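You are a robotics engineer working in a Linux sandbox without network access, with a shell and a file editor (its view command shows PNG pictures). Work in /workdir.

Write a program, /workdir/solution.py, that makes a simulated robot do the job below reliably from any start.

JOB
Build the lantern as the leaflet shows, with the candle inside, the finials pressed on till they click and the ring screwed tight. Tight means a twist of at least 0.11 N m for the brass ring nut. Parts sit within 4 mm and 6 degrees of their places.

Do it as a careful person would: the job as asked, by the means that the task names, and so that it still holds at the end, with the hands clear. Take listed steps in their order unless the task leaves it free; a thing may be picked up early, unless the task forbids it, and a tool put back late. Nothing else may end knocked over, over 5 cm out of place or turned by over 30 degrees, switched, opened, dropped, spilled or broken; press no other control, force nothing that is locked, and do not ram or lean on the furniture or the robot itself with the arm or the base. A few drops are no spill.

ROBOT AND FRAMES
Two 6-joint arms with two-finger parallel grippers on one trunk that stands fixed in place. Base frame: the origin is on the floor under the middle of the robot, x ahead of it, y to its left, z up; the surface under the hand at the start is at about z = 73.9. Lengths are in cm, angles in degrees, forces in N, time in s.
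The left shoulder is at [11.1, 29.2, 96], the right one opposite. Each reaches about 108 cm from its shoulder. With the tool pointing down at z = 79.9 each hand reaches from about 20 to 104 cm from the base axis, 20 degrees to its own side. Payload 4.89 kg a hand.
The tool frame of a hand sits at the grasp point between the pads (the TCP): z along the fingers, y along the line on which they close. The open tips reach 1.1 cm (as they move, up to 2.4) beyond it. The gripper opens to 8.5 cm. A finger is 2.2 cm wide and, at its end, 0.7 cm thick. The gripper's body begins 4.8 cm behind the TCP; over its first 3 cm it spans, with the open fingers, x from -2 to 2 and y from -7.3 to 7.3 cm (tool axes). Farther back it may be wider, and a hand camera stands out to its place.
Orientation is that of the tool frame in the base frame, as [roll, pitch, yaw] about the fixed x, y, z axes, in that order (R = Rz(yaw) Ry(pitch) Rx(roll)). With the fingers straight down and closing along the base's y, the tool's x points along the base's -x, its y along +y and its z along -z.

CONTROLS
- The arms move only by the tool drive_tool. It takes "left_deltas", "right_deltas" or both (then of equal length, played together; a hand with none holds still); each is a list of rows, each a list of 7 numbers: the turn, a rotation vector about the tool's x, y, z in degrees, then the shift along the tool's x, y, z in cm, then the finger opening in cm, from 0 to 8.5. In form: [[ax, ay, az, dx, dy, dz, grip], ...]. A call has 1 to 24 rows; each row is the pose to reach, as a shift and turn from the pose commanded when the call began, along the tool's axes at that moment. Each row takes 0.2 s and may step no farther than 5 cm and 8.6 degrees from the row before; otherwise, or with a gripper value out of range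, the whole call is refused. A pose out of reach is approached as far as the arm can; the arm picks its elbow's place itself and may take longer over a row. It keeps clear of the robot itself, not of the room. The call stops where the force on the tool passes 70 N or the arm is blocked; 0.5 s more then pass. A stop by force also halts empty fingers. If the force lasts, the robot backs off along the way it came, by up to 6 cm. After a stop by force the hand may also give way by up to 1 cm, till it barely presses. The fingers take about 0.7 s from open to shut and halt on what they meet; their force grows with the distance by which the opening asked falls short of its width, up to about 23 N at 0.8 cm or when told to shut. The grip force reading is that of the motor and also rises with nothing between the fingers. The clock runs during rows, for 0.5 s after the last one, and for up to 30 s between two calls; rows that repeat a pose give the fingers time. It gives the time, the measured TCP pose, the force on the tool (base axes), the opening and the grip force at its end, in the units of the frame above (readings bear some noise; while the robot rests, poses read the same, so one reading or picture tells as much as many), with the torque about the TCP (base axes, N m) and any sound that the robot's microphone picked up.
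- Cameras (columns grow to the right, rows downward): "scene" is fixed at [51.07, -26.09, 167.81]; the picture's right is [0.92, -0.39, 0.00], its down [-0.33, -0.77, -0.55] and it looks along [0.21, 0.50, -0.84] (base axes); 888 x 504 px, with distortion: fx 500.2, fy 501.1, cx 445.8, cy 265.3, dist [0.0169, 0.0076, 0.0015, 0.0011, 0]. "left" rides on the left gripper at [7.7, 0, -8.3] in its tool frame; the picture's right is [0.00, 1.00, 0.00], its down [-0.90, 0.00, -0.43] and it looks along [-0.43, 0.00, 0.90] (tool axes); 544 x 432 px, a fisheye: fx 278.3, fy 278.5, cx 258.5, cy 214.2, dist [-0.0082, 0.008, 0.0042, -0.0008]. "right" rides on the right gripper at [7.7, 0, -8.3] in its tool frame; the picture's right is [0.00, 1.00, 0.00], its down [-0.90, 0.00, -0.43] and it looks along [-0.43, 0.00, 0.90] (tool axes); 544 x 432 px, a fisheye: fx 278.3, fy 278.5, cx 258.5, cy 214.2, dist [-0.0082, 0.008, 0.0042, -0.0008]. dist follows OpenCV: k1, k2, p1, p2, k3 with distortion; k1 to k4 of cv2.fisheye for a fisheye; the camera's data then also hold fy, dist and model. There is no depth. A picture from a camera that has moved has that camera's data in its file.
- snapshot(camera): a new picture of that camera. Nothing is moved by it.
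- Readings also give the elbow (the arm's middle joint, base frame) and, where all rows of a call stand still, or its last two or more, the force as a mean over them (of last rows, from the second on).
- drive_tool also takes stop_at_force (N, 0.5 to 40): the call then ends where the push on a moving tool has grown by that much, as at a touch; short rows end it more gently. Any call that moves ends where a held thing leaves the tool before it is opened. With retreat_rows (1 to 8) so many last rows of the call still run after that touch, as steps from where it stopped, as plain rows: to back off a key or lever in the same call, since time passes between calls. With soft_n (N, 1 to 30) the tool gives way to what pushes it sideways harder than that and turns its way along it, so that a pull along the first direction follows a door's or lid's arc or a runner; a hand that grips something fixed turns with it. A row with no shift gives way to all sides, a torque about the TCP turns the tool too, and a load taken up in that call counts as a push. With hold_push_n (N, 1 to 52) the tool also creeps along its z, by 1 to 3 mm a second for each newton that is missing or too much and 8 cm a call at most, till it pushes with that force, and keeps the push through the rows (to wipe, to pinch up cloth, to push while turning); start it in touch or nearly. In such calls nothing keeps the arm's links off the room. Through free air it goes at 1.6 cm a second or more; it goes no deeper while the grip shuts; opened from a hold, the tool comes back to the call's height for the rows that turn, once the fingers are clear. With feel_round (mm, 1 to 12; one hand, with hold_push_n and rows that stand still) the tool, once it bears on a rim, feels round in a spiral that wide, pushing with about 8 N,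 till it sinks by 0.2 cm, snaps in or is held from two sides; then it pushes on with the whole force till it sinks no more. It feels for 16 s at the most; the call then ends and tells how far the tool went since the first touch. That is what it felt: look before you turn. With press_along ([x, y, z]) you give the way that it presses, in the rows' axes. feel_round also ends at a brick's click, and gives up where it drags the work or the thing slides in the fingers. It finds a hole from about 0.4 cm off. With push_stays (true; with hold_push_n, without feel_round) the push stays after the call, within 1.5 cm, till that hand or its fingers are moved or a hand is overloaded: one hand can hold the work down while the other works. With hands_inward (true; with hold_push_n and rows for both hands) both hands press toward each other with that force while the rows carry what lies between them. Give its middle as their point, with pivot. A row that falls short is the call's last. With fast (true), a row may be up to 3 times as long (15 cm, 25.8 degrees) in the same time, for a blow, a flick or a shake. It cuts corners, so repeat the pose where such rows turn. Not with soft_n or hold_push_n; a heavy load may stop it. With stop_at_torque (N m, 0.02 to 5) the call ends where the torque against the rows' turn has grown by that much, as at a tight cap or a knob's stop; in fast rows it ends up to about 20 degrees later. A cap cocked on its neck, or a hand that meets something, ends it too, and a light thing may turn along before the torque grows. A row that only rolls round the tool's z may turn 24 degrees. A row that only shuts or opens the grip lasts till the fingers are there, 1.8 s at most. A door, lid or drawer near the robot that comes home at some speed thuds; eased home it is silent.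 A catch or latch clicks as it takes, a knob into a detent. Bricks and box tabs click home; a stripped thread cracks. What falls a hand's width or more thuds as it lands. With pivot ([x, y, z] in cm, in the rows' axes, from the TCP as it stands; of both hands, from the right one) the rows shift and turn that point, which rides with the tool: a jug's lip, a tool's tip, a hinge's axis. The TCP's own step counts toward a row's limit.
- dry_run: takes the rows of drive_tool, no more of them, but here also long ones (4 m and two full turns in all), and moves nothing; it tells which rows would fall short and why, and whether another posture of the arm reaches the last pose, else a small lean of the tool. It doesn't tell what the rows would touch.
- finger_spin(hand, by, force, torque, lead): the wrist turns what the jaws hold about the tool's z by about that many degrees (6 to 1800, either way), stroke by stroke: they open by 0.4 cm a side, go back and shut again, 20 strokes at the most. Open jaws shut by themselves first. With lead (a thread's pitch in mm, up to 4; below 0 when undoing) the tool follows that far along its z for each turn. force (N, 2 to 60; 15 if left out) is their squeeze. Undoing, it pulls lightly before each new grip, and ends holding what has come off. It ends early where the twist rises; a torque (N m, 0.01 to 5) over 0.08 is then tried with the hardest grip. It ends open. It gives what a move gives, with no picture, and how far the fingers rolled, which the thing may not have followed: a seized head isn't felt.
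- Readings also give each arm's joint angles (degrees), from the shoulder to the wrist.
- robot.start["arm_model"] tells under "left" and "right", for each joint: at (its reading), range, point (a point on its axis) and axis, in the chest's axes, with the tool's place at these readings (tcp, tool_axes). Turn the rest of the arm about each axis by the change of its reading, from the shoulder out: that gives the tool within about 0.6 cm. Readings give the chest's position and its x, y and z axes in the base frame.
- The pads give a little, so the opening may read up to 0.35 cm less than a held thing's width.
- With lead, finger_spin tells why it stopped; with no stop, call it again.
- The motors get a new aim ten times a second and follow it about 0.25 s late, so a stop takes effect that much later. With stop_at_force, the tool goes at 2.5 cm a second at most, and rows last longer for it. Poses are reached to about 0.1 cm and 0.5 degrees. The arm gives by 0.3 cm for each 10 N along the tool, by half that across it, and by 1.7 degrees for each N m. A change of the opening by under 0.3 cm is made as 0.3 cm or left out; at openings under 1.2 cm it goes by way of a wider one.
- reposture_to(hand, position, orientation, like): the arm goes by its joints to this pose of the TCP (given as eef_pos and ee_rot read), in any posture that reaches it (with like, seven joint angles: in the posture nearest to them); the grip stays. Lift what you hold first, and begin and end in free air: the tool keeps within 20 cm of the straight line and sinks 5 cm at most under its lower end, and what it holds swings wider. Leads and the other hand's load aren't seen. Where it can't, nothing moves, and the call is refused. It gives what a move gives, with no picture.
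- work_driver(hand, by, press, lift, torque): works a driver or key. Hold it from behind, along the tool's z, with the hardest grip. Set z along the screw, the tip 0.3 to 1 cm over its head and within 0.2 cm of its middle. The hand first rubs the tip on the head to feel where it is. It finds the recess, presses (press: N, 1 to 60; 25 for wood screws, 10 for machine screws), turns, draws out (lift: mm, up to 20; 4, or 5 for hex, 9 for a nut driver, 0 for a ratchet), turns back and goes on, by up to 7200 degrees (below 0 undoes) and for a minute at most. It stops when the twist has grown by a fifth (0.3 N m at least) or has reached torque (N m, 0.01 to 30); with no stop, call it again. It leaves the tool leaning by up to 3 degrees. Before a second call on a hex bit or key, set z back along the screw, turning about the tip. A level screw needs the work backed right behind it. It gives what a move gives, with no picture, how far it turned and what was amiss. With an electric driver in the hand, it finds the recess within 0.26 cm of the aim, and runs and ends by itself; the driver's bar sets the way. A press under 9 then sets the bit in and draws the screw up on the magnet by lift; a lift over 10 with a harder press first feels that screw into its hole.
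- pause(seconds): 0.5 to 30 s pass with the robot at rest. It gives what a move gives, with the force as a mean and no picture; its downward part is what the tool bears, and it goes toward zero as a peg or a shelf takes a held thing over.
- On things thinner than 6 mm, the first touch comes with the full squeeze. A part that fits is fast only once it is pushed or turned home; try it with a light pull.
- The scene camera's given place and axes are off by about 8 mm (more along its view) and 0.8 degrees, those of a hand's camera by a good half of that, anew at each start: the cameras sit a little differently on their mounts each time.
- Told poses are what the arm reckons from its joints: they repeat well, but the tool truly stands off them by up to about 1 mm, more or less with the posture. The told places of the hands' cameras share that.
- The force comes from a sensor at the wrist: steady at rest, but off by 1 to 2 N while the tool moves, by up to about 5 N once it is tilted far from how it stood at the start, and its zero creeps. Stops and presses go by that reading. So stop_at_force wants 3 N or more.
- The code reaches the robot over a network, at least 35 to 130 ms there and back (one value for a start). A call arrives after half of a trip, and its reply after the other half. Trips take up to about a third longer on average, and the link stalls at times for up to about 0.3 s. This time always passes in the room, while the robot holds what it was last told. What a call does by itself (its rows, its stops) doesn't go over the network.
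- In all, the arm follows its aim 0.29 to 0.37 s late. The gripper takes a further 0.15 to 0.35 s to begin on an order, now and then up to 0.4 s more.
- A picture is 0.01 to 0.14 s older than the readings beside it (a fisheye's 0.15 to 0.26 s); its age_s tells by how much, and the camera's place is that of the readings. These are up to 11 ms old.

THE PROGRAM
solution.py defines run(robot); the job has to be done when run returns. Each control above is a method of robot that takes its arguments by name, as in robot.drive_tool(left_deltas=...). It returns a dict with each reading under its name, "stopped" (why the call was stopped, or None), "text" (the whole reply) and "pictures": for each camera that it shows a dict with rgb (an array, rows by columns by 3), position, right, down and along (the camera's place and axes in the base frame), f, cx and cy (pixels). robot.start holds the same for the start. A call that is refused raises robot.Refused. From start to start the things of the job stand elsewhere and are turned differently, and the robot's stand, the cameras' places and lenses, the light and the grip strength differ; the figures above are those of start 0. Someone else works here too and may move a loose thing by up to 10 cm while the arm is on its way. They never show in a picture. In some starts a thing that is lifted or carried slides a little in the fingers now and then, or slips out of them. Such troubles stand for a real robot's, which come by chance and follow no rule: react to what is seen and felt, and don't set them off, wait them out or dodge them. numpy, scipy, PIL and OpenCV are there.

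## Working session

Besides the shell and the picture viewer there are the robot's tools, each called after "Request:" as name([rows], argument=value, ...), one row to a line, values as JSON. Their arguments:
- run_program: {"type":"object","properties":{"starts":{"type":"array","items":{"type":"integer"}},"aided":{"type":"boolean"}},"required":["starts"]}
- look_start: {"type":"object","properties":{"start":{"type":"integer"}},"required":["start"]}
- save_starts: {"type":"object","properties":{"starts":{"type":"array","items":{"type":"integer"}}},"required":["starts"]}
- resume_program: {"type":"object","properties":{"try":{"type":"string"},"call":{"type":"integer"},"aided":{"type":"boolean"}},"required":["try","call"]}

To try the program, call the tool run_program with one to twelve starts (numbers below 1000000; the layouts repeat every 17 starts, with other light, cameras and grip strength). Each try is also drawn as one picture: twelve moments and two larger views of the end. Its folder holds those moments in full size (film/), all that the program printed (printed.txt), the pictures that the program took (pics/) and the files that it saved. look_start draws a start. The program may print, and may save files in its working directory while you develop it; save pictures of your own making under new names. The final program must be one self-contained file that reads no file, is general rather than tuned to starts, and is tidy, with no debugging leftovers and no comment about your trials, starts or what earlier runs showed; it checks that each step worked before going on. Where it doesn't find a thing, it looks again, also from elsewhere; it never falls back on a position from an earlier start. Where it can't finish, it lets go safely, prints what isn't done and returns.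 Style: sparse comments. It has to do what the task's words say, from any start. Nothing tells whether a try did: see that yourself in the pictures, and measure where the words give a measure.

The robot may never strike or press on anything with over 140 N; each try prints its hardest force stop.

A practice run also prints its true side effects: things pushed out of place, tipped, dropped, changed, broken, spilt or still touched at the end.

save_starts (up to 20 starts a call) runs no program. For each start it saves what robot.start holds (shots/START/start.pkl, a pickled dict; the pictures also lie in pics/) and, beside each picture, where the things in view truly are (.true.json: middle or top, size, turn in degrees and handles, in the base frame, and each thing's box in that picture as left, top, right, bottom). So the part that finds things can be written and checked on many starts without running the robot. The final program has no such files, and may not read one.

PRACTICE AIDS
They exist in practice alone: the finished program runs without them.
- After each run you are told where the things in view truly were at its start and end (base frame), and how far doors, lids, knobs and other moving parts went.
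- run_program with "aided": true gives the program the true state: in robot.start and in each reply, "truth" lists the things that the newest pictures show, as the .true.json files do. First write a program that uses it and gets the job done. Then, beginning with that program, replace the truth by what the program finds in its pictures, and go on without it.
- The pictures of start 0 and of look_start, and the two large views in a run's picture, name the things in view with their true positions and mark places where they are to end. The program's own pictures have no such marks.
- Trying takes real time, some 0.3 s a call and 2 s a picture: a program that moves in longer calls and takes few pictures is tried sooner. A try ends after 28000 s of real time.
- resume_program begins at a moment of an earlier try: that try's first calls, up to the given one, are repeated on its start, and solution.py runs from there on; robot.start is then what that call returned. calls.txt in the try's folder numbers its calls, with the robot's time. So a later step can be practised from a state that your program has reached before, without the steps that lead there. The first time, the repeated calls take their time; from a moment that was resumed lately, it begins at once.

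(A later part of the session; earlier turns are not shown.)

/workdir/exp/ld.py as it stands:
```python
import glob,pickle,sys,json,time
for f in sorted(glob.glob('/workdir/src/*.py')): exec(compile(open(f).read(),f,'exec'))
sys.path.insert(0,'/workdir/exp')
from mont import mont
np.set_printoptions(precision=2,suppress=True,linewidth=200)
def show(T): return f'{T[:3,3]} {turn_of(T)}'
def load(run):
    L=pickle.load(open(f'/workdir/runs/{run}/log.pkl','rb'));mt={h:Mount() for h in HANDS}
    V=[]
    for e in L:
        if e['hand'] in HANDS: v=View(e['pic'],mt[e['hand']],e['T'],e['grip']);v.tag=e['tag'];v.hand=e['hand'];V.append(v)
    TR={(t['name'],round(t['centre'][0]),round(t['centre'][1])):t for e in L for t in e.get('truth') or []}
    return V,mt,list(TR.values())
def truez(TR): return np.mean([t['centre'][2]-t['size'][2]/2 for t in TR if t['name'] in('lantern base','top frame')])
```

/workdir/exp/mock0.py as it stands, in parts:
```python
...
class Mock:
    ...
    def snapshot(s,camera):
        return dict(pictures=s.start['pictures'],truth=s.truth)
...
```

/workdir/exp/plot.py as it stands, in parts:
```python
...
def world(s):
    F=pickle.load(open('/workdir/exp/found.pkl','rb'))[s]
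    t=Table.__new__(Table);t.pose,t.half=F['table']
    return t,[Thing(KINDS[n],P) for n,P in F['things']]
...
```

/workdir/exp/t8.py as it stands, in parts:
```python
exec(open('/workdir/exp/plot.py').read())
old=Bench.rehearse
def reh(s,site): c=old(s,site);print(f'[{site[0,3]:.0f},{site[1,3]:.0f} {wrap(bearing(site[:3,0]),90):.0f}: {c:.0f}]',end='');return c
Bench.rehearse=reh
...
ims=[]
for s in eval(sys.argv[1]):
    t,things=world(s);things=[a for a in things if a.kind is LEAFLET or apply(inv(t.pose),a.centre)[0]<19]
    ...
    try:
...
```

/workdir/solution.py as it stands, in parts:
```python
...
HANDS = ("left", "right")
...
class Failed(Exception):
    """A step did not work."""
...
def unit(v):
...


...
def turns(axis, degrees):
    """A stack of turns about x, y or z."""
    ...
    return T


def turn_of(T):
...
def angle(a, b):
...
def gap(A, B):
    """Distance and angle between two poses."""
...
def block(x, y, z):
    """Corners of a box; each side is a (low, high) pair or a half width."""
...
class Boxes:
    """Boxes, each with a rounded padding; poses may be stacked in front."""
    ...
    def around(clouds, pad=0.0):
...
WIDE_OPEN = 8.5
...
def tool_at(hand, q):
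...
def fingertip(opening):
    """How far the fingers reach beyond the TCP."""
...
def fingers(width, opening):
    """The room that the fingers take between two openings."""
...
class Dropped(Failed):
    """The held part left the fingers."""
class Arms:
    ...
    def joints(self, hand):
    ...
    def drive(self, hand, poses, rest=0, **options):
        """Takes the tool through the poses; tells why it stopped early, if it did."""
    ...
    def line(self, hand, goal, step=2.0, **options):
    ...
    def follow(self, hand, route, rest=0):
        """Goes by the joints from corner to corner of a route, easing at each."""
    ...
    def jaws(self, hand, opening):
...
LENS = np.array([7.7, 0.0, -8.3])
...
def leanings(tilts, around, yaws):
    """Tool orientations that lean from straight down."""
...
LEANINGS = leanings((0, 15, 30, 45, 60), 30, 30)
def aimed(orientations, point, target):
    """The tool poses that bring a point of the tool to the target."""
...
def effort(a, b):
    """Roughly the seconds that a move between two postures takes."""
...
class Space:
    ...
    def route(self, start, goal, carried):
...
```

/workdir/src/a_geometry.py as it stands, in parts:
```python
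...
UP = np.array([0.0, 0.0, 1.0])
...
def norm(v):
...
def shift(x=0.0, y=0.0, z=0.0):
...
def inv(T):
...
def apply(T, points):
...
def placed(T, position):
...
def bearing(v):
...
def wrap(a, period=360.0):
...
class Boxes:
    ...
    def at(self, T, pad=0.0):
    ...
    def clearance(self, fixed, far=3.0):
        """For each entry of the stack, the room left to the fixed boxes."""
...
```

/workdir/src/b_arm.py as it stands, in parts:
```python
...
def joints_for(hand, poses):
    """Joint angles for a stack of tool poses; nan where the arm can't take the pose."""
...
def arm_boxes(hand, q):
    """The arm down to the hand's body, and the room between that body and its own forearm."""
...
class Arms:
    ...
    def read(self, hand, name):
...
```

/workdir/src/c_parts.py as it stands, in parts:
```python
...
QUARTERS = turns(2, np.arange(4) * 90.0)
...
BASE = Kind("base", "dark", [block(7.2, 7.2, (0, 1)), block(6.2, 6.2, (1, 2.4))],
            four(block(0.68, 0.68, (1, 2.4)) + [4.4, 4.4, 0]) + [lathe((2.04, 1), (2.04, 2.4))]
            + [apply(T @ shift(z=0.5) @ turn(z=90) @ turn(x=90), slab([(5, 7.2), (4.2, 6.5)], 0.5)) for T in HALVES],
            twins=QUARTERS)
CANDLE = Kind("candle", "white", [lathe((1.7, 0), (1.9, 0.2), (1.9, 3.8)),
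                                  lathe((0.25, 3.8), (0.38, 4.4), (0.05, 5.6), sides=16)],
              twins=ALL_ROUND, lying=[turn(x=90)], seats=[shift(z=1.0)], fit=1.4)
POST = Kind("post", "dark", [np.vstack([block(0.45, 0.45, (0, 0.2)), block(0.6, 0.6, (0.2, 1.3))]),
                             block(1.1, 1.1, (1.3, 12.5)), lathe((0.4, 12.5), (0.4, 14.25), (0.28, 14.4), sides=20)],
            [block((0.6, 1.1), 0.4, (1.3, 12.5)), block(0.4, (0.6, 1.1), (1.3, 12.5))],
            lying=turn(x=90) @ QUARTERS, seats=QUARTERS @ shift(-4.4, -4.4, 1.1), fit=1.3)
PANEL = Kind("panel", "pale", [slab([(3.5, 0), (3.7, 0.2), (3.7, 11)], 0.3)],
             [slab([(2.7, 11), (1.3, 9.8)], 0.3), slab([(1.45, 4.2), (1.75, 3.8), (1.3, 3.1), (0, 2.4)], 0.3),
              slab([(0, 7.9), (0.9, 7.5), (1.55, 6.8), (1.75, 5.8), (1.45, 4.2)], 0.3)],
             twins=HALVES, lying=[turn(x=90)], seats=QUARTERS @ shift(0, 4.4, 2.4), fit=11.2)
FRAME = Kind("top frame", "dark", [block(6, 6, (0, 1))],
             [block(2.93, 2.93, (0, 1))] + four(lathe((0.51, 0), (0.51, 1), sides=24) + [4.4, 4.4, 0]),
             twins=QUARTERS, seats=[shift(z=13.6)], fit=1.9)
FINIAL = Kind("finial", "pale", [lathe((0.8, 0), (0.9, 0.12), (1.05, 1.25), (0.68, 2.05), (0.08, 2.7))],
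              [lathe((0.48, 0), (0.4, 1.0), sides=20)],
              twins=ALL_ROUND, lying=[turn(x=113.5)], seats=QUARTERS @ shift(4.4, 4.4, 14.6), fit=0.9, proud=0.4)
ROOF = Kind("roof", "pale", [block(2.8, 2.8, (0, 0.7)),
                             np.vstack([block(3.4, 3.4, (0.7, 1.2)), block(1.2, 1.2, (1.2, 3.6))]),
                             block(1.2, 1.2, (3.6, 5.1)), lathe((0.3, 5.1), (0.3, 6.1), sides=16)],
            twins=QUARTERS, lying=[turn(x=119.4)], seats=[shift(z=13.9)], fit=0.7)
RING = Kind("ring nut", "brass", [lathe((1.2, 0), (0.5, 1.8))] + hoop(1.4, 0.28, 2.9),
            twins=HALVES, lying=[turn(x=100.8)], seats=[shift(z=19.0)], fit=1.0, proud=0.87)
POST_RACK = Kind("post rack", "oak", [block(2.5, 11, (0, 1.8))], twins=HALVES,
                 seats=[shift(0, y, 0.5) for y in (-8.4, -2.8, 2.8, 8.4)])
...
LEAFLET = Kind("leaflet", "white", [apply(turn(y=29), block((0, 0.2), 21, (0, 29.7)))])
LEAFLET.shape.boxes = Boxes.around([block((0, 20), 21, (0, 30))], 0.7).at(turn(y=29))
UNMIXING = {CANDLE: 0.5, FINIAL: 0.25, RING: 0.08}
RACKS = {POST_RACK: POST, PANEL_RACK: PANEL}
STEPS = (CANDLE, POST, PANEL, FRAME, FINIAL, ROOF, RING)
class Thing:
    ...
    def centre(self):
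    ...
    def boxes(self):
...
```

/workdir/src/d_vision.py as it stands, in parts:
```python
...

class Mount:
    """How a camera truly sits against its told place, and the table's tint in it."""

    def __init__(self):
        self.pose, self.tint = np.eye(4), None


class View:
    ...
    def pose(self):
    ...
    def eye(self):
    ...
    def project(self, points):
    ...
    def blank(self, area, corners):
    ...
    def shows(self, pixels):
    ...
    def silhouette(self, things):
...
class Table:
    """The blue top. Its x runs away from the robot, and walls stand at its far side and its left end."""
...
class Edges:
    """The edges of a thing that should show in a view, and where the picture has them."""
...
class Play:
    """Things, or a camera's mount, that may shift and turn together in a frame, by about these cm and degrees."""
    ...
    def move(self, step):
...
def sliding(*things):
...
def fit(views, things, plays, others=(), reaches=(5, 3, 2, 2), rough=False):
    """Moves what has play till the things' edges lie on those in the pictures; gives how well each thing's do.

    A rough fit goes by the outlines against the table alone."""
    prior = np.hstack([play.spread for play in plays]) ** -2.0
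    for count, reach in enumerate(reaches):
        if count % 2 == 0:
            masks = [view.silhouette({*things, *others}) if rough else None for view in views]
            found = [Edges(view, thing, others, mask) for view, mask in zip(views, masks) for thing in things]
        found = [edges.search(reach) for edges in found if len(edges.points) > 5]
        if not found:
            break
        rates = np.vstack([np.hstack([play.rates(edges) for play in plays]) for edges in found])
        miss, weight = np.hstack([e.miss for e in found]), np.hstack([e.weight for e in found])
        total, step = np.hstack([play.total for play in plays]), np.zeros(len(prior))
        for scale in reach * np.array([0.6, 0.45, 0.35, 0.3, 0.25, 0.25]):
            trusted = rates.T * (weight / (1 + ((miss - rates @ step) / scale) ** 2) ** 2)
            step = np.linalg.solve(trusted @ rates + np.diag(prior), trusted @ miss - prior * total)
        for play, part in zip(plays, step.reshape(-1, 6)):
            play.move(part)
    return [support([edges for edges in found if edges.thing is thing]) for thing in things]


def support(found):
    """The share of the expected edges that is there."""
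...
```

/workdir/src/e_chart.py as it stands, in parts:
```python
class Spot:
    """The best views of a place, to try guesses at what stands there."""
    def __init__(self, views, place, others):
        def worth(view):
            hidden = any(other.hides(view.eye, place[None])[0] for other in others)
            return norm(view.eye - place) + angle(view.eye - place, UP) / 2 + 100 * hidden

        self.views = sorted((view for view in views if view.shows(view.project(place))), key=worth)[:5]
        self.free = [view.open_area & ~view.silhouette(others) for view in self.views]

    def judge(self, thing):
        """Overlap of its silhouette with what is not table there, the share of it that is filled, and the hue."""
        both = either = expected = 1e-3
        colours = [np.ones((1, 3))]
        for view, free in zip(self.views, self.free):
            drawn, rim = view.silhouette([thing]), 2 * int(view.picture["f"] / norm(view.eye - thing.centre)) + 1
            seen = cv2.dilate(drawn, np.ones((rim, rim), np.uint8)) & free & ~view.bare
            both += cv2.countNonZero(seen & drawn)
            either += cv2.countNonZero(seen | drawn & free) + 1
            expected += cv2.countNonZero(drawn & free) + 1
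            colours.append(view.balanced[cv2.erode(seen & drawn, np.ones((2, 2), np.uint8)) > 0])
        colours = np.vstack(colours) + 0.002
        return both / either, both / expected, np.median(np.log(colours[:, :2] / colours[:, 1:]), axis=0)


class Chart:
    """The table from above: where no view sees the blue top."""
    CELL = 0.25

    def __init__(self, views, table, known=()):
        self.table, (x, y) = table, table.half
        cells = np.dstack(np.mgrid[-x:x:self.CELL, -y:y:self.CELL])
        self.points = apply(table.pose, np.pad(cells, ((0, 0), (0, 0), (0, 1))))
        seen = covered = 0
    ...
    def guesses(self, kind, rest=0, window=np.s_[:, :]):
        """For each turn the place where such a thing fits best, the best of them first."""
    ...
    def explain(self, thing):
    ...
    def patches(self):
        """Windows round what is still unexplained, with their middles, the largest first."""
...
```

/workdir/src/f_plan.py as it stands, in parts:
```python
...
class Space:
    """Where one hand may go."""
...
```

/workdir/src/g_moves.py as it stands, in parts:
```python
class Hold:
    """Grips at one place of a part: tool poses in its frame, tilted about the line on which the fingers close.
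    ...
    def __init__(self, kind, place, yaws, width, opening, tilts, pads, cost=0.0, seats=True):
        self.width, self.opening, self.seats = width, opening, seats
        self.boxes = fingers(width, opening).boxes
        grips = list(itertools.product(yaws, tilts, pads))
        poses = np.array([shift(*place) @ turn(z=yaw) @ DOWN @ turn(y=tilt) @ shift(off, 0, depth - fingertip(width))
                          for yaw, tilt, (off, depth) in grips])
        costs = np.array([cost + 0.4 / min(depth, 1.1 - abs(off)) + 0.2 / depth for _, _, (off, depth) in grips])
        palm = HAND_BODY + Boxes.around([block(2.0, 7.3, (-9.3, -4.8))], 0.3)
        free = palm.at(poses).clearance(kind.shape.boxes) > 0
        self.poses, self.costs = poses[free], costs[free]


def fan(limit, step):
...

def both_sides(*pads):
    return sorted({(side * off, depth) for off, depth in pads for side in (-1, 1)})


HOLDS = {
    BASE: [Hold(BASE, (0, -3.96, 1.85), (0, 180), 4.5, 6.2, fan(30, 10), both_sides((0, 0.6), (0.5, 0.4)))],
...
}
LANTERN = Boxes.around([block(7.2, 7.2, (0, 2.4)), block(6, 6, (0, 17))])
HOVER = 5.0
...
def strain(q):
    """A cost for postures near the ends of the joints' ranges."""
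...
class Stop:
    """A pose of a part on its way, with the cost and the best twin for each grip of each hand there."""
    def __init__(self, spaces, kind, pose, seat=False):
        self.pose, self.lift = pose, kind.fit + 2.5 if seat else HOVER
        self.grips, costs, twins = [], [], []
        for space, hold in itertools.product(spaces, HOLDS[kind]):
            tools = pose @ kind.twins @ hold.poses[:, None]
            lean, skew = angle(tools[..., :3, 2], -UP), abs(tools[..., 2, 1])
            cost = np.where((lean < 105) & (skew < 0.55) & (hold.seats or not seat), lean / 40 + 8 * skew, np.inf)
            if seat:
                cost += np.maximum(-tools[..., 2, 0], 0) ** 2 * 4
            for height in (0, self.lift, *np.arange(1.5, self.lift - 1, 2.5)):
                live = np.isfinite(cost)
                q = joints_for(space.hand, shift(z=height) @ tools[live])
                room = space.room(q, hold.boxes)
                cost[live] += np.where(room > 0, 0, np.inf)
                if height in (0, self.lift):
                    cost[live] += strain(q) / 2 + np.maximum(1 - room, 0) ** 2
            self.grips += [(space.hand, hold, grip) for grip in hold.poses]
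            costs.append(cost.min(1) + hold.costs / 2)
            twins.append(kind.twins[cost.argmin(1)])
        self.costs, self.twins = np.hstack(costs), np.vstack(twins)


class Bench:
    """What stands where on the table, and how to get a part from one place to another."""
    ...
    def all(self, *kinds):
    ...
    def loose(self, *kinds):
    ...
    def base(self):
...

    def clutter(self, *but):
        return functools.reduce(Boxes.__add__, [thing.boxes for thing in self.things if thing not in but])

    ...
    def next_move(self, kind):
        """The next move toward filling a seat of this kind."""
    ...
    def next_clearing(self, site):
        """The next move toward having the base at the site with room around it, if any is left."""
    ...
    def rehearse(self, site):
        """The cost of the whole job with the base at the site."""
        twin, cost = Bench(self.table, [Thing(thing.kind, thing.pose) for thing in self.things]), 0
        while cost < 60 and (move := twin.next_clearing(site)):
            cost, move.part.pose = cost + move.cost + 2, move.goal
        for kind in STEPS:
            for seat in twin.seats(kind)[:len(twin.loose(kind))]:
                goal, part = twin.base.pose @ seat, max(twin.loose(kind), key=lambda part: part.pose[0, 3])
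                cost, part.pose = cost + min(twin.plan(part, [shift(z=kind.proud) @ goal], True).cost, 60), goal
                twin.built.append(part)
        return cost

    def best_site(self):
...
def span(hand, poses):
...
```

```bash
cd /workdir && python - <<'E'
p='src/g_moves.py';s=open(p).read()
a=s.index('HOLDS = {');b=s.index('LANTERN = ')
s=s[:a]+'''def lying(kind, height):
    """A level frame on the axis of a lying part."""
    return placed(inv(kind.rests[1]), UP * height)


HOLDS = {
    BASE: [Hold(BASE, shift(0, -3.96, 1.85), (0, 180), 4.5, 6.2, fan(30, 10), [(0, 0.6), (0.5, 0.4)])],
    CANDLE: [Hold(CANDLE, shift(z=2.8), [0], 3.8, 5.8, fan(75, 15), [(0, 1.1), (0.2, 0.7)])],
    POST: [Hold(POST, shift(z=11), (0, 90, 180, 270), 2.2, 3.8, fan(90, 10), [(0, 1.6), (0, 0.9), (0.4, 0.6)])],
    PANEL: [Hold(PANEL, shift(z=8.9), [0], 0.6, 2.2, fan(40, 8), [(0, 1.5), (0, 0.8)]),
            Hold(PANEL, shift(z=7), [90], 7.4, 8.5, fan(90, 15), [(0, 0.2), (0.9, 0.12)], seats=False)],
    FRAME: [Hold(FRAME, shift(0, 4.46, 0.5), (0, 180), 3.1, 5.0, fan(24, 8), [(0, 0.38), (0.4, 0.28), (0.7, 0.22)])],
    FINIAL: [Hold(FINIAL, shift(z=1.25), [0], 2.1, 3.4, fan(136, 8), [(0, 0.85), (0.3, 0.6), (0.33, 0.48)]),
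             Hold(FINIAL, lying(FINIAL, 1.1), (-45, 45, -135, 135), 2.45, 3.6, fan(48, 12), [(0, 0.9), (0.6, 0.6)],
                  seats=False)],
    ROOF: [Hold(ROOF, shift(z=4.4), [0], 2.4, 4.4, fan(30, 10), [(0, 0.7)]),
           Hold(ROOF, shift(z=4.4), [0], 2.4, 4.4, (-70, -55, 55, 70), [(0.5, 0.5)])],
    RING: [Hold(RING, shift(z=3.6), [0], 0.55, 3.0, [0], [(0, 1.6)]),
           Hold(RING, shift(z=2.9), [90], 3.35, 5.0, fan(136, 8), [(0, 0.42), (0.4, 0.34), (0.76, 0.3)], seats=False),
           Hold(RING, lying(RING, 2.9), (50, 130, -50, -130), 3.35, 4.6, fan(48, 12), [(0, 0.42), (0.76, 0.3)],
                cost=1.0, seats=False)],
}
'''+s[b:]
a=s.index('def both_sides');b=s.index('def lying')
s=s[:a]+s[b:]
s=s.replace('''        grips = list(itertools.product(yaws, tilts, pads))
        poses = np.array([shift(*place) @''','''        grips = list(itertools.product(yaws, tilts, pads + [(-off, depth) for off, depth in pads if off]))
        poses = np.array([place @''')
open(p,'w').write(s)
E
export OMP_NUM_THREADS=1; python exp/t8.py "[18,23]" v/a.png > /tmp/o1 & python exp/t8.py "[24,28]" v/b.png > /tmp/o2; wait; cat /tmp/o1 /tmp/o2
```

```text
START 18 [77,-45 -37: 105][65,-85 -15: 105][65,-85 30: 105][54,-80 -15: 115][54,-80 30: 105] 15s
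base r 4 0/0*; cand r 6 30/30; post r 3 0/0; post r 3 0/0; post r 4 10/10; post r 5 20/20; pane r 4 0/0; pane r 3 0/0; pane r 4 0/0; pane r 3 0/0; top  r 7 24/24; fini r 8 49/64; fini r 8 49/64; fini r 7 9/104; fini r 14 36/36*; fini r 8 25/88; roof r 6 10/10; ring l 11 45/56*; ring r 3 0/0;  22s
START 23 [82,22 5: 327][78,-7 10: 112][75,7 10: 117][78,3 -36: 114][73,19 10: 218] 33s
top  l 5 0/0*; base l 4 0/0*; cand l 4 0/0; post l 4 20/20; post l 3 0/0; post l 3 0/0; post l 4 10/10; pane r 4 8/8; pane r 4 8/8; pane r 4 8/8; pane r 4 8/8; top  l 5 0/0; fini r 8 49/64; fini l 8 41/72; fini l 13 12/12*; fini l 8 49/64; fini l 13 24/24*; fini l 8 49/64; roof r 4 0/0; ring l 11 37/64*; ring r 3 0/0;  48s
START 24 [88,10 8: 423][77,0 -24: 158][79,2 21: 210][70,-10 -2: 159][72,-10 44: 161] 20s
base l 4 0/0*; cand l 4 0/0; post l 3 0/0; post l 3 0/0; post l 3 0/0; post l 3 0/0; pane r 4 0/0; pane r 4 0/0; pane r 3 0/0; pane r 3 0/0; top  l 5 0/0; fini l 9 41/72; fini l 13 0/0*; fini r 8 49/64; fini l 13 23/23*; fini l 8 49/64; FAIL no finial is found that can be brought to its place
 33s
START 28 [72,23 -5: 220][72,17 11: 167][75,1 11: 116][75,11 -34: 169][73,21 -34: 166] 25s
top  l 5 0/0*; base l 4 0/0*; cand l 4 0/0; post l 3 0/0; post l 3 0/0; post l 3 0/0; post l 3 0/0; pane l 4 8/8; pane l 5 16/16; pane r 6 16/16; pane r 5 16/16; top  l 5 0/0; fini l 8 49/64; fini l 8 49/64; fini l 10 41/72; fini l 14 36/36*; fini l 8 49/64; roof r 4 0/0; ring l 16 3/3*; ring l 11 45/56*; ring l 3 0/0;  35s
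```

```bash
cd /workdir && cat > exp/t9.py <<'E'
exec(open('/workdir/exp/plot.py').read())
t,things=world(24);b=Bench(t,[a for a in things if a.kind is not POST])
for f in b.loose(FINIAL):
    for nm,cl in(('all',b.clutter(f)),('noleaf',b.clutter(f,*b.all(LEAFLET))),('none',b.base.boxes)):
        st=Stop([Space('left',t,cl)],FINIAL,f.pose);print(f.centre,round(bearing(f.pose[:3,2])),nm,np.isfinite(st.costs).sum(),st.costs.min().round(1))
E
python exp/t9.py
```

```text
[89.79 51.81 75.53] 99 all 9 1.1
[89.79 51.81 75.53] 99 noleaf 9 1.1
[89.79 51.81 75.53] 99 none 10 1.1
[105.6   32.63  75.53] -54 all 0 inf
[105.6   32.63  75.53] -54 noleaf 5 1.4
[105.6   32.63  75.53] -54 none 6 1.4
[83.08 31.96 75.53] 157 all 93 0.3
[83.08 31.96 75.53] 157 noleaf 93 0.3
[83.08 31.96 75.53] 157 none 95 0.3
[67.17  8.08 75.53] 72 all 100 0.3
[67.17  8.08 75.53] 72 noleaf 100 0.3
[67.17  8.08 75.53] 72 none 103 0.3
```

```bash
cd /workdir && python - <<'E'
p='src/g_moves.py';s=open(p).read()
s=s.replace('''Hold(FINIAL, lying(FINIAL, 1.1), (-45, 45, -135, 135), 2.45, 3.6, fan(48, 12), [(0, 0.9), (0.6, 0.6)],
                  seats=False)],''','''Hold(FINIAL, lying(FINIAL, 1.15), [*fan(50, 25), *fan(50, 25) + 180], 2.3, 3.6, fan(48, 12),
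                  [(0, 0.9), (0.6, 0.6)], cost=0.5, seats=False)],''')
s=s.replace("(skew < 0.55)","(skew < 0.3)").replace("cost + move.cost + 2, move.goal","cost + move.cost + 4, move.goal")
open(p,'w').write(s)
E
python exp/t9.py | grep all
cat > exp/t10.py <<'E'
exec(open('/workdir/exp/plot.py').read())
F=pickle.load(open('exp/found.pkl','rb'))
for s in F:
    V,mt,TR=load(f'017_start{s}');t,things=world(s)
    for h in mt: mt[h].pose=F[s]['mt'][h]
    print(s,end=' ')
    for p in [a for a in things if a.kind is POST]:
        x=min((x for x in TR if x['name']=='grooved post'),key=lambda x:norm(x['centre']-p.centre))
        k=round(wrap(x['yaw']-bearing(p.pose[:3,0]))/90)%4;oth=[a for a in things if a is not p and norm(a.centre-p.centre)<25]
        vs=sorted((v for v in V if v.shows(v.project(p.centre))),key=lambda v:norm(v.eye-p.centre))[:6]
        sc=np.array([support([Edges(v,Thing(POST,p.pose@Q),oth) for v in vs]) for Q in QUARTERS])
        print(f'{sc[k]:.2f}{sc[k]-np.delete(sc,k).max():+.2f}',end=' ')
    print()
E
python exp/t10.py
```

```text
[89.79 51.81 75.53] 99 all 17 1.1
[105.6   32.63  75.53] -54 all 0 inf
[83.08 31.96 75.53] 157 all 178 0.6
[67.17  8.08 75.53] 72 all 191 0.4
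17 0.76-0.02 0.83+0.18 0.77+0.01 0.70-0.01 
18 0.84-0.01 0.83+0.16 0.90+0.03 0.82-0.01 
20 0.88+0.02 0.88+0.00 0.87+0.16 0.77+0.02 
21 0.71-0.00 0.67+0.05 0.78+0.18 0.80+0.00 
22 0.73+0.02 0.60+0.03 0.70+0.08 0.82+0.03 
23 0.88+0.06 0.86+0.17 0.85+0.08 0.82+0.03 
24 0.90+0.02 0.75+0.14 0.81+0.09 0.79+0.03 
26 0.81-0.00 0.89+0.05 0.84+0.14 0.87+0.01 
27 0.88-0.00 0.86+0.14 0.73-0.01 0.86+0.06 
28 0.90+0.01 0.89+0.16 0.84+0.04 0.78+0.00 
29 0.73-0.10 0.80+0.02 0.81+0.15 0.86+0.00 
```

```bash
cd /workdir && cat >> exp/t9.py <<'E'
f=b.loose(FINIAL)[1];L=b.all(LEAFLET)[0];print('in leaflet frame',apply(inv(L.pose),f.centre))
st=Stop([Space('left',t,b.clutter(f,L))],FINIAL,f.pose)
for (h,hold,g),c,tw in zip(st.grips,st.costs,st.twins):
    if np.isfinite(c):
        T=f.pose@tw@g;o=[]
        for z in(0,2.5,5):
            q=joints_for('left',(shift(z=z)@T)[None]);o+=[arm_boxes('left',q)[0].clearance(L.boxes)[0],hold.boxes.at((shift(z=z)@T)[None]).clearance(L.boxes)[0]]
        print(round(c,1),T[:3,2],np.array(o))
E
python exp/t9.py | tail -n +13 | head -14
```

```text
in leaflet frame [ 6.79 28.19  0.83]
1.7 [ 0.57 -0.14 -0.81] [ 3.   -0.22  3.   -0.22  3.    0.14]
1.7 [ 0.39 -0.1  -0.91] [ 3.   -0.43  3.   -0.43  3.   -0.43]
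1.7 [ 0.58  0.11 -0.81] [ 2.6  -1.31  3.   -1.15  3.   -0.99]
2.0 [ 0.4   0.08 -0.91] [ 1.94 -1.14  2.66 -1.02  3.   -0.89]
1.9 [ 0.47  0.35 -0.81] [ 0.14 -3.27  1.19 -2.78  2.27 -2.3 ]
1.9 [ 0.52  0.32 -0.79] [ 0.65 -2.97  1.69 -2.53  2.78 -2.1 ]
2.2 [ 0.56  0.3  -0.77] [ 0.93 -2.78  1.99 -2.37  3.   -1.97]
3.2 [ 0.4   0.23 -0.89] [ 0.53 -2.44  1.37 -2.09  2.33 -1.74]
2.1 [ 0.54  0.09 -0.84] [ 2.67 -1.22  3.   -1.08  3.   -0.94]
2.2 [ 0.39 -0.1  -0.91] [ 3.   -0.43  3.   -0.43  3.   -0.43]
2.3 [ 0.57 -0.14 -0.81] [ 3.   -0.22  3.   -0.22  3.    0.14]
3.0 [ 0.72 -0.18 -0.67] [ 3.   -0.    3.    0.03  3.    0.89]
3.2 [ 0.4   0.23 -0.89] [ 0.53 -2.44  1.37 -2.09  2.33 -1.74]
```

```bash
cd /workdir && python - <<'E'
p='src/g_moves.py';s=open(p).read()
s=s.replace("cost[live] += np.where(room > 0, 0, np.inf)","cost[live] += np.where(room > (0 if seat else -0.5), (room < 0) * (2 - 10 * room), np.inf)")
open(p,'w').write(s)
E
cat > src/h_scout.py <<'E'


# ---------------------------------------------------------------- finding things

class Lost(Failed):
    """A thing is not where it was."""


class Scout(Arms):
    """Moves the arms about and keeps track of what is on the table."""

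    def __init__(self, robot):
        super().__init__(robot)
        self.mounts = collections.defaultdict(Mount)
        self.load = {}
        self.bench = Bench(Table([self.view(*item) for item in robot.start["pictures"].items()], TABLE_HEIGHT), [])
        self.home, self.parked = {}, set()
        for hand in HANDS:
            q = np.array([[pan, -12, 112, 100, 90, 0] for pan in range(-15, 50, 5)], float)
            self.home[hand] = q[arm_boxes(hand, q)[0].clearance(self.bench.table.boxes() + self.bench.clutter(), 4).argmax()]

    def view(self, camera, picture):
        if camera in HANDS:
            return View(picture, self.mounts[camera], self.tool(camera), self.width(camera))
        view = View(picture, self.mounts[camera])
        for hand in HANDS:
            body = self.body(hand)
            for pose, half, pad in zip(body.poses, body.halves, body.pads):
                view.blank(view.open_area, apply(pose, block(*half + pad)))
        return view

    def snap(self, hand):
        return self.view(hand, self.robot.snapshot(camera=hand)["pictures"][hand])

    def body(self, hand, pad=0.0):
        q = self.joints(hand)[None]
        boxes = arm_boxes(hand, q)[0] + self.carried(hand).at(tool_at(hand, q))
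        return Boxes(boxes.poses[0], boxes.halves, boxes.pads + pad)

    def carried(self, hand):
        width = round(self.width(hand), 1)
        if hand in self.load:
            return fingers(width, width).boxes + self.load[hand].part.kind.shape.boxes.at(inv(self.load[hand].grip))
        return fingers(width, self.grip[hand]).boxes

    def space(self, hand):
        clutter = self.bench.clutter(*[move.part for move in self.load.values()])
        return Space(hand, self.bench.table, clutter + self.body(HANDS[hand == "left"], 1.0))

    def travel(self, hand, q, rest=0):
        if np.isnan(q).any():
            raise Failed(f"the {hand} arm does not reach")
        self.parked.discard(hand)
        self.follow(hand, self.space(hand).route(self.joints(hand), q, self.carried(hand)), rest)

    def park(self, *hands):
        for hand in hands:
            if hand not in self.parked:
                self.travel(hand, self.home[hand])
                self.parked.add(hand)

    def go(self, hand, pose):
        self.park(HANDS[hand == "left"])
        self.travel(hand, joints_for(hand, pose), rest=1)

    def look(self, target, distance, earlier=(), hands=HANDS, novelty=3.0, upright=18.0):
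        """A list with a view of the target, unlike the earlier ones, if a hand can take one."""
        sight = unit([-0.15, 0, 1])
        poses = aimed(LEANINGS, LENS + distance * sight, target)
        cost = (angle(poses[:, :3, :3] @ sight, -UP) / upright) ** 2
        for view in earlier:
            cost += novelty * (np.exp(-(gap(poses, view.tool)[1] / 45) ** 2)
                               + np.exp(-(angle(poses[:, 2, :3], view.tool[2, :3]) / 25) ** 2) / 2)
        for hand in sorted(set(hands) - set(self.load), key=lambda h: span(h, shift(*target)) + 12 * (h in self.parked)):
            self.park(HANDS[hand == "left"])
            q = joints_for(hand, poses)
            for best in self.space(hand).best(q, cost + effort(q, self.joints(hand)) + strain(q), fingers(0, WIDE_OPEN).boxes):
                self.travel(hand, q[best], rest=1)
                if self.grip[hand] < WIDE_OPEN:
                    self.jaws(hand, WIDE_OPEN)
                return [self.snap(hand)]
        return []

    def circle(self, target, distance, count, **how):
        views = []
        for _ in range(count):
            views += self.look(target, distance, views, novelty=5, **how)
        return views

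    def sweep(self, hand):
        """Views of the hand's side of the table."""
        table, views = self.bench.table, []
        for depth, side in ((14, -3), (36, -3), (36, -1), (14, -1), (14, 1), (36, 1), (36, 3), (14, 3)):
            place = table.pose @ shift(depth - table.half[0], 0.24 * side * table.half[1])
            if hand == min(HANDS, key=lambda h: span(h, place)):
                views += self.look(place[:3, 3], 40, views, [hand], novelty=2)
        return views

    def survey(self):
        """Finds the large things, and by them the table's height and how the cameras sit; then the rest."""
        views = self.sweep("right") + self.sweep("left")
        for closer in (("left", "right"), ()):
            table = Table(views, TABLE_HEIGHT)
            chart, groups = Chart(views, table), []
            for kind in (LEAFLET, BASE, *RACKS, FRAME):
                for thing in chart.guesses(kind)[:1]:
                    chart.explain(thing)
                    groups.append([thing] + [Thing(RACKS[kind], thing.pose @ slot) for slot in kind.seats if kind in RACKS])
            marks = [group[0].pose for group in groups if group[0].kind in (BASE, FRAME, POST_RACK)] or [table.pose]
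            for hand in closer:
                mark = min(marks, key=lambda pose: span(hand, pose))
                views += self.circle(mark[:3, 3] + 2 * UP, 28.5, 4, hands=[hand])
        things = calibrate(views, table, groups, [self.mounts[hand] for hand in HANDS])
        self.bench = Bench(Table(views, table.height), things)
        self.search(views)

    def search(self, views, kinds=(BASE, *STEPS)):
        """Takes stock from these views, and looks further while a thing of these kinds is missing."""
        def missing():
            return [kind for kind in self.bench.missing() if kind in kinds]

        chart = take_stock(self.bench, views)
        for again in (False, True):
            if missing() and again:
                views = self.sweep("right") + self.sweep("left")
                chart = take_stock(self.bench, views)
            for place in [middle for _, middle in chart.patches()][:5] + chart.blind_spots()[:4 * again]:
                if missing():
                    views = views + self.circle(place, 28, 2)
                    take_stock(self.bench, views)
        if BASE in missing():
            raise Failed("the base is not in sight")


def calibrate(views, table, groups, mounts):
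    things = sum(groups, [])
    marks = [thing for thing in things if thing.kind is not LEAFLET]
    plays = [sliding(*group) for group in groups] + [Play([mount], [0.6] * 6, np.eye(4)) for mount in mounts]
    plays.append(Play(things + [table], [0, 0, 2, 0, 0, 0], np.eye(4)))
    fit(views, marks, plays, things, (16, 14, 12, 10, 8, 6, 4, 4), rough=True)
    for thing in things:
        if thing.kind is LEAFLET:
            fit(views, [thing], [sliding(thing)], things, (12, 8, 6, 4), rough=True)
        if thing.kind is BASE:
            turn_to_fit(views, [thing], things)
    fit(views, marks, plays, things, (3, 2, 2, 2))
    return things


def turn_to_fit(views, group, others):
    """Gives a group the quarter turn about its first thing that suits the views best."""
    quarter, merits = group[0].pose @ QUARTERS[1] @ inv(group[0].pose), []
    for count in range(8):
        if count < 4:
            merits.append(support([Edges(view, thing, others) for view in views for thing in group]))
        elif count - 4 == np.argmax(merits):
            return
        for thing in group:
            thing.pose = quarter @ thing.pose


def take_stock(bench, views):
    """Strikes out what the views show to be gone, and enters what they show of the missing things."""
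    for thing in bench.loose(*STEPS):
        spot = Spot(views, thing.centre, [other for other in bench.things if other is not thing])
        if spot.shows_gone(thing):
            bench.things.remove(thing)
    chart, tried = Chart(views, bench.table, bench.things), []
    while bench.missing() and (patches := [patch for patch in chart.patches() if patch[0] not in tried]):
        found = []
        for window, middle in patches:
            tried.append(window)
            found.append(Spot(views, middle + UP, bench.things).identify(chart, window, bench.missing()))
        for merit, thing in sorted(found, key=lambda pair: -pair[0]):
            if merit > 0.58 and thing.kind in bench.missing():
                bench.things.append(thing)
                chart.explain(thing)
    return chart
E
python - <<'E'
p='/workdir/src/e_chart.py';s=open(p).read()
s=s.replace('''        self.free = [view.open_area & ~view.silhouette(others) for view in self.views]
''','''        self.others, self.free = list(others), [view.open_area & ~view.silhouette(others) for view in self.views]

    def shows_gone(self, thing):
        """Whether the table shows where the thing should be."""
        drawn = [cv2.erode(view.silhouette([thing]), None) & view.open_area for view in self.views]
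        return sum((mask & view.bare).sum() for mask, view in zip(drawn, self.views)) > 0.15 * sum(map(np.sum, drawn)) + 10

    def identify(self, chart, window, kinds):
        """The likeliest thing in a window of the chart, and how well it suits."""
        found = [(0, None)]
        for kind in kinds:
            for rest in range(len(kind.rests)):
                if guesses := chart.guesses(kind, rest, window)[:6]:
                    thing = max(guesses, key=self.judge)
                    fit(self.views, [thing], [sliding(thing)], self.others, (5, 3), rough=True)
                    found.append((self.judge(thing) - 0.05 * (bool(rest) != (kind in (FINIAL, RING))), thing))
        return max(found, key=lambda pair: pair[0])
''')
a=s.index('    def judge(self');b=s.index('class Chart')
s=s[:a]+'''    def judge(self, thing):
        """How well its silhouette covers what is not table there, less for a wrong hue."""
        both, either, colours = 0, 1, [np.ones((1, 3))]
        for view, free in zip(self.views, self.free):
            drawn, rim = view.silhouette([thing]), 2 * int(view.picture["f"] / norm(view.eye - thing.centre)) + 1
            seen = cv2.dilate(drawn, np.ones((rim, rim), np.uint8)) & free & ~view.bare
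            both += cv2.countNonZero(seen & drawn)
            either += cv2.countNonZero(seen | drawn & free) + 1
            colours.append(view.balanced[cv2.erode(seen & drawn, np.ones((2, 2), np.uint8)) > 0])
        colours = np.vstack(colours) + 0.002
        hue = np.median(np.log(colours[:, :2] / colours[:, 1:]), axis=0)
        return both / either - 0.4 * max(norm(hue - HUES[thing.kind.colour]) - 0.2, 0)


'''+s[b:]
s+='''
    def blind_spots(self):
        labels, count = ndimage.label(ndimage.binary_opening(self.unseen, iterations=3))
        return [self.points[labels == k + 1].mean(0) for k in np.argsort(-np.bincount(labels.ravel())[1:])]
'''
open(p,'w').write(s)
p='/workdir/src/c_parts.py';s=open(p).read()
s=s.replace('UNMIXING = ','''# Logarithms of red over green and of green over blue, against the table's colour.
HUES = {"dark": (0.9, 0.65), "pale": (0.57, 1.0), "brass": (0.64, 1.35), "white": (0.34, 0.5)}
UNMIXING = ''');open(p,'w').write(s)
p='/workdir/src/d_vision.py';s=open(p).read()
s=s.replace('class Mount:','TABLE_HEIGHT = 74.0\n\n\nclass Mount:');open(p,'w').write(s)
p='/workdir/src/g_moves.py';s=open(p).read()
s=s.replace('''    def clutter(self, *but):
''','''    def missing(self):
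        return [kind for kind in (BASE, *STEPS) if len(self.all(kind)) < max(len(kind.seats), 1)]

    def clutter(self, *but):
        """The room that things take; before they are found, all the room that they might."""
        x, y = self.table.half
        if len(self.things) <= len(but):
            return Boxes.around([block(x, y, (0, 17)), block((35 - x, x), y, (0, 27))]).at(self.table.pose)
''');open(p,'w').write(s)
E
cat > src/i_build.py <<'E'


# ---------------------------------------------------------------- building

BEARERS = {PANEL: POST, FRAME: POST, FINIAL: FRAME, ROOF: FRAME, RING: ROOF}
PECKS = [(0, 0)] + [(r * np.cos(a), r * np.sin(a)) for r, n in ((0.14, 4), (0.26, 8), (0.42, 8))
                    for a in np.arange(n) * 2 * np.pi / n]
TIGHT = 0.2


class Builder(Scout):
    def near(self, place, reach=30):
        return [thing for thing in self.bench.things if norm(thing.centre - place) < reach + thing.kind.shape.radius]

    def check_place(self, view, part):
        """Measures a loose part from close by."""
        others = [thing for thing in self.near(part.centre, 15) if thing is not part]
        if part.kind in RACKS.values() and part.pose[2, 2] > 0.8:
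            play = Play([part], [0.3, 0.3, 0, 0.5, 0.5, 4], part.pose)
        else:
            play = sliding(part)
            fit([view], [part], [play], others, (10, 8, 5, 4), rough=True)
        merit, = fit([view], [part], [play], others, (5, 4, 3, 2))
        if merit < 0.35 or Spot([view], part.centre, others).shows_gone(part):
            raise Lost(f"the {part.kind.name} is not where it was")

    def pick(self, move):
        """Takes the part, unless it lies so differently that the move has to be planned anew."""
        hand, part = move.hand, move.part
        part.pose = planned = part.pose @ move.twin
        self.grip[hand] = move.hold.opening
        self.go(hand, shift(z=HOVER) @ part.pose @ move.grip)
        self.check_place(self.snap(hand), part)
        distance, swing = gap(planned @ move.grip, part.pose @ move.grip)
        if distance > 0.6 or swing > 6:
            return False
        grasp = part.pose @ move.grip
        self.line(hand, shift(z=HOVER - 1) @ grasp)
        touched = self.line(hand, grasp, 0.5, rest=1, stop_at_force=6) and gap(self.tool(hand), grasp)[0] > 0.3
        if touched or abs(self.jaws(hand, 0) - move.hold.width) > 0.2 + min(move.hold.width / 6, 0.35):
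            self.let_go(hand, move.hold.opening, HOVER)
            raise Failed(f"the fingers missed the {part.kind.name}")
        self.load[hand] = move
        here = self.tool(hand)
        self.drive(hand, [shift(z=height) @ here for height in (0.3, 0.9, 1.7, 2.6, 3.8, HOVER)])
        return True

    def let_go(self, hand, opening, rise):
        self.jaws(hand, opening)
        self.load.pop(hand, None)
        here = self.tool(hand)
        self.drive(hand, [shift(z=rise * share) @ here for share in np.linspace(0, 1, 3 + int(rise / 2))[1:] ** 1.5])

    def check_grip(self, view, hand):
        """Measures how the part sits in the fingers, where it may have slid."""
        move, tool = self.load[hand], self.tool(hand)
        part, downs = move.part, np.array([self.first_down, -tool[2, :3]])
        if self.width(hand) < 0.6 * move.hold.width:
            raise Dropped(f"the {part.kind.name} slipped out of the fingers")
        part.pose = tool @ inv(move.grip)
        edges = Edges(view, part)

        def merit(slide):
            part.pose = tool @ shift(*slide @ downs) @ inv(move.grip)
            return support([edges]) - 0.1 * slide.sum()

        steps = np.arange(0, 1.3, 0.1)
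        merit(max(np.array(list(itertools.product(steps, steps[:1 + 12 * (angle(*downs) > 20)]))), key=merit))
        spread = [0.1, 0.06, 0.1, 5, 5, 5] if part.kind is FINIAL else [0.1, 0.06, 0.1, 0.5, 1, 0.5]
        fit([view], [part], [Play([part], spread, tool @ shift(z=1.8))], reaches=(4, 3, 2, 2))
        self.load[hand] = move._replace(grip=inv(part.pose) @ tool)
        return self.load[hand].grip

    def check_lantern(self, view, seat):
        """Measures the lantern and, with the parts that bear it, a seat."""
        lantern, others = [self.bench.base, *self.bench.built], self.near(seat.centre, 20)
        play = Play(lantern + [seat], [0.5, 0.5, 0.05, 0, 0, 3])
        merits = fit([view], lantern, [play], others, (6, 4, 3, 2))
        if max(merits) < 0.55:
            raise Lost("the lantern is not where it was")
        bearers = [part for part in self.bench.built
                   if part.kind is BEARERS.get(seat.kind) and norm((part.centre - seat.centre)[:2]) < 7]
        if bearers:
            fit([view], bearers, [Play(bearers + [seat], [0.07, 0.07, 0, 0, 0, 0.7])], others, (3, 2))

    def put(self, move):
        hand, part, kind = move.hand, move.part, move.part.kind
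        goal, entry = Thing(kind, move.goal), kind.fit - kind.proud if move.seats else 2.0 * (kind in RACKS.values())
        self.first_down = -self.tool(hand)[2, :3]
        lift = kind.fit + 2.5 if move.seats else HOVER
        if kind is RING and move.seats:
            goal.pose = self.wound_back(hand, goal.pose @ move.grip) @ inv(move.grip)
        self.go(hand, shift(z=lift) @ goal.pose @ move.grip)
        view = self.snap(hand)
        grip = self.check_grip(view, hand)
        if move.seats:
            self.check_lantern(view, goal)
        for x, y in PECKS:
            target = goal.pose @ shift(x, y) @ grip
            if (x, y) != (0, 0):
                self.line(hand, shift(z=0.4) @ self.tool(hand))
            self.line(hand, shift(z=entry + 0.5) @ target, rest=1)
            self.line(hand, shift(z=max(entry - 1.5, -0.3 * (kind is not FINIAL))) @ target, 0.2, stop_at_force=4) \
                or entry < 1.2 or self.line(hand, shift(z=-0.3) @ target, 0.5, stop_at_force=7)
            if self.tool(hand)[2, 3] - target[2, 3] < 0.3:
                break
        else:
            raise Failed(f"the {kind.name} does not go in")
        part.pose = goal.pose @ shift(x, y, -kind.proud * move.seats)
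        if kind is RING and move.seats:
            self.screw(hand, part)
        self.let_go(hand, max(move.hold.opening, self.grip[hand]), HOVER if not move.seats else min(lift, 7))
        if move.seats:
            self.bench.built.append(part)
            self.snap(hand)

    def wound_back(self, hand, tool):
        """The tool rolled back as far as the wrist lets it."""
        rolls = tool @ turns(2, np.arange(0.0, 360, 5))
        q = joints_for(hand, rolls)[:, 5]
        sense = np.sign(np.nanmedian(np.diff(q)))
        return rolls[np.nanargmin(abs(q * sense + 120))]

    def screw(self, hand, ring):
        start = self.tool(hand)
        for _ in range(24):
            here = self.tool(hand)
            stopped = self.drive(hand, here @ turns(2, np.r_[6, 20:181:16]), hold_push_n=8, stop_at_torque=0.1)
            if stopped:
                break
            self.jaws(hand, 5.0)
            height = self.tool(hand)[2, 3] - start[2, 3] + 0.2
            self.line(hand, shift(z=0.2) @ self.tool(hand))
            self.drive(hand, self.tool(hand) @ turns(2, -np.r_[8, 30:181:21.4]))
            self.line(hand, shift(z=height) @ start)
            self.jaws(hand, 0)
        for _ in range(20):
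            self.drive(hand, self.tool(hand) @ turns(2, [2, 4]), rest=2, hold_push_n=15)
            if self.read(hand, "torque")[2] > TIGHT:
                break

    def press(self, finial):
        """Pushes a finial home with the end of a finger."""
        others = self.bench.clutter(finial)
        poses = aimed(leanings((0, 8, 16), 30, 15), [0, 0.35, fingertip(0)], apply(finial.pose, [0, 0, 2.7]))
        options = []
        for hand in HANDS:
            q, above = joints_for(hand, poses), joints_for(hand, shift(z=3) @ poses)
            cost = effort(above, self.joints(hand)) + strain(above) + angle(poses[:, :3, 2], -UP) + 3 * (hand in self.parked)
            best = Space(hand, self.bench.table, others).best(q, cost, fingers(0, 0).boxes)
            options += [(cost[k], hand, k) for k in itertools.islice(best, 1)]
        if not options:
            raise Failed("a finial can't be reached from above")
        _, hand, best = min(options)
        self.grip[hand], self.heard = 0, ""
        self.go(hand, shift(z=3) @ poses[best])
        aim = Thing(FINIAL, poses[best])
        self.check_lantern(self.snap(hand), aim)
        self.line(hand, shift(z=0.9) @ aim.pose)
        self.line(hand, shift(z=-0.4) @ aim.pose, 0.2, stop_at_force=5)
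        for force in (15, 28, 40, 50):
            if "snap" not in self.heard:
                self.drive(hand, [self.tool(hand)], rest=5, hold_push_n=force)
        self.line(hand, shift(z=3) @ aim.pose, 1.0)

    def work(self, next_move):
        while move := next_move():
            if np.isinf(move.cost):
                raise Failed(f"no grip reaches the {move.part.kind.name}")
            try:
                if self.pick(move):
                    self.put(move)
            except (Lost, Dropped) as trouble:
                print(trouble)
                self.load.pop(move.hand, None)
                place = self.tool(move.hand)[:3, 3] * [1, 1, 0] + self.bench.table.height * UP
                self.bench.things.remove(move.part)
                self.search(self.circle(place, 36, 3))

    def build(self):
        self.survey()
        bench = self.bench
        site = bench.best_site()
        self.work(lambda: bench.next_clearing(site))
        for kind in STEPS:
            self.work(lambda: bench.seats(kind) and bench.next_move(kind))
            if kind is FINIAL:
                for finial in bench.all(FINIAL):
                    self.press(finial)
        self.park(*HANDS)


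def run(robot):
    try:
        Builder(robot).build()
    except Failed as trouble:
        print(f"The lantern is not finished: {trouble}.")
E
cat > exp/dev.py <<'E'


import pickle, time, traceback, sys
LOG=[];TRUTH={}
np.set_printoptions(precision=2,suppress=True,linewidth=200)
def _sh(T): return f'{T[:3,3]}{turn_of(T).round(1)}'
def _wrap(cls,name,after=None,before=None):
    old=getattr(cls,name)
    def new(s,*a,**k):
        c=before(s,*a,**k) if before else None
        r=old(s,*a,**k)
        if after: after(s,r,c,*a,**k)
        return r
    setattr(cls,name,new)
def _state(s): return dict(things=[(t.kind.name,t.pose.copy(),t in s.bench.built) for t in s.bench.things],table=(s.bench.table.pose.copy(),s.bench.table.half),mt={h:(m.pose.copy(),m.tint) for h,m in s.mounts.items()},load={h:(s.bench.things.index(m.part),m.grip) for h,m in s.load.items() if m.part in s.bench.things})
class _Robot:
    def __init__(s,r): s.r=r;s.n=0;s.start=r.start;s.Refused=r.Refused;s.truth=None
    def __getattr__(s,k):
        def f(**kw):
            r=getattr(s.r,k)(**kw);s.n+=1
            if k=='snapshot':
                s.truth=r.get('truth')
                for t in s.truth or []: TRUTH[t['name'],round(t['centre'][0]/2),round(t['centre'][1]/2)]=t
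            return r
        return f
def _snap(s,v,c,hand):
    tag=sys._getframe(2).f_code.co_name;p=dict(v.picture);p['rgb']=cv2.imencode('.png',p['rgb'])[1]
    LOG.append(dict(tag=tag,hand=hand,pic=p,T=v.tool,grip=v.opening,truth=s.robot.truth,call=s.robot.n,**_state(s)))
    if tag!='look': print(f'  pic{len(LOG)-1} {tag} c{s.robot.n}')
_wrap(Scout,'snap',_snap)
def _drive(s,r,c,hand,poses,rest=0,**k):
    if k or s.reply.get('heard'): print(f"   c{s.robot.n} {','.join(x[5:12]+str(v) for x,v in k.items())} {'STOP' if r else ''} d{s.tool(hand)[:3,3]-poses[-1][:3,3]} z{s.tool(hand)[2,3]:.2f} F{s.read(hand,'wrist_force').round(0)} M{s.read(hand,'torque')[2]} w{s.width(hand)} {s.reply.get('heard','')}")
_wrap(Arms,'drive',_drive)
_wrap(Builder,'pick',lambda s,r,c,m:print('  picked',r,s.width(m.hand)),lambda s,m:print(f"MOVE t{s.reply['time_s']} c{s.robot.n} {m.part.kind.name} {m.hand} cost {m.cost:.1f} lean {angle((m.part.pose@m.twin@m.grip)[:3,2],-UP):.0f}/{angle((m.goal@m.grip)[:3,2],-UP):.0f} {m.part.centre.round()}->{m.goal[:3,3].round()} {'' if m.seats else 'relay'}"))
_fit=fit;MER=[]
def fit(*a,**k): r=_fit(*a,**k);MER.append(np.round(r,2));return r
_wrap(Builder,'check_place',lambda s,r,c,v,p:print('  place',p.centre-c[0],gap(p.pose,c[1])[1].round(1),MER[-1]),lambda s,v,p:(p.centre,p.pose))
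_wrap(Builder,'check_grip',lambda s,r,c,v,h:print('  grip',_sh(shift(z=-1.8)@inv(s.load[h].grip)@c@shift(z=1.8)),MER[-1]),lambda s,v,h:s.load[h].grip)
_wrap(Builder,'check_lantern',lambda s,r,c,v,g:print('  lantern',g.pose[:3,3]-c[0][:3,3],gap(g.pose,c[0])[1].round(1),*MER[c[1]:]),lambda s,v,g:(g.pose,len(MER)))
def _aid(s,r,c):
    for p in s.bench.all(POST):
        x=[t for t in TRUTH.values() if t['name']=='grooved post' and norm(t['centre']-p.centre)<2]
        if x: p.pose=p.pose@QUARTERS[round(wrap(x[0]['yaw']-bearing(p.pose[:3,0]))/90)%4]
if AID: _wrap(Scout,'survey',_aid)
_wrap(Scout,'search',lambda s,r,c,*a,**k:print('SEARCHED',s.reply['time_s'],len(LOG),'missing',[k.name for k in s.bench.missing()]))
_wrap(Bench,'rehearse',lambda s,r,c,site:print('site',site[:2,3].round(),round(r)))
_run=run
def run(robot):
    try: _run(_Robot(robot))
    except Exception: traceback.print_exc(file=sys.stdout)
    print('END cpu',round(time.process_time()))
    pickle.dump(LOG,open('log.pkl','wb'));print(' '*3000)
E
cat > exp/mk.sh <<'E'
cd /workdir; (cat src/*.py; echo; echo "AID=${1:-0}"; cat exp/dev.py $2) > solution.py; python -c "import solution"
E
sh exp/mk.sh 1
cat > exp/t7.py <<'E'
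exec(open('/workdir/exp/plot.py').read())
for s in eval(sys.argv[1]):
    V,mt,TR=load(f'017_start{s}');t0=time.time();table=Table(V,74.);chart,groups=Chart(V,table),[]
    for kind in (LEAFLET, BASE, *RACKS, FRAME):
        for thing in chart.guesses(kind)[:1]:
            chart.explain(thing);groups.append([thing] + [Thing(RACKS[kind], thing.pose @ slot) for slot in kind.seats if kind in RACKS])
    things=calibrate(V,table,groups,list(mt.values()));b=Bench(Table(V,table.height),things);n=len(things);ch=take_stock(b,V)
    print(s,[k.name for k in b.missing()],[(t.kind.name[:3],round(t.pose[2,2],1).item()) for t in b.things[n:]],len(ch.patches()),len(ch.blind_spots()),round(time.time()-t0))
E
python exp/t7.py "[18,22,23]" & python exp/t7.py "[24,27]"; wait
```

```text
24 [] [('roo', 1.0), ('can', 1.0), ('fin', -0.4), ('fin', -0.4), ('fin', -0.4), ('rin', -0.2), ('fin', -0.4)] 0 0 22
27 [] [('roo', 1.0), ('fin', -0.4), ('fin', -0.4), ('fin', -0.4), ('fin', -0.4), ('can', 1.0), ('rin', -0.2)] 1 2 14
18 [] [('can', 1.0), ('roo', 1.0), ('fin', -0.4), ('fin', -0.4), ('fin', -0.4), ('fin', -0.4), ('rin', -0.2)] 2 4 19
22 [] [('can', 1.0), ('roo', 1.0), ('fin', -0.4), ('fin', -0.4), ('fin', -0.4), ('fin', -0.4), ('rin', -0.2)] 1 1 16
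23 [] [('fin', -0.4), ('roo', 1.0), ('fin', -0.4), ('can', 1.0), ('fin', -0.4), ('fin', -0.4), ('rin', -0.2)] 2 2 12
```

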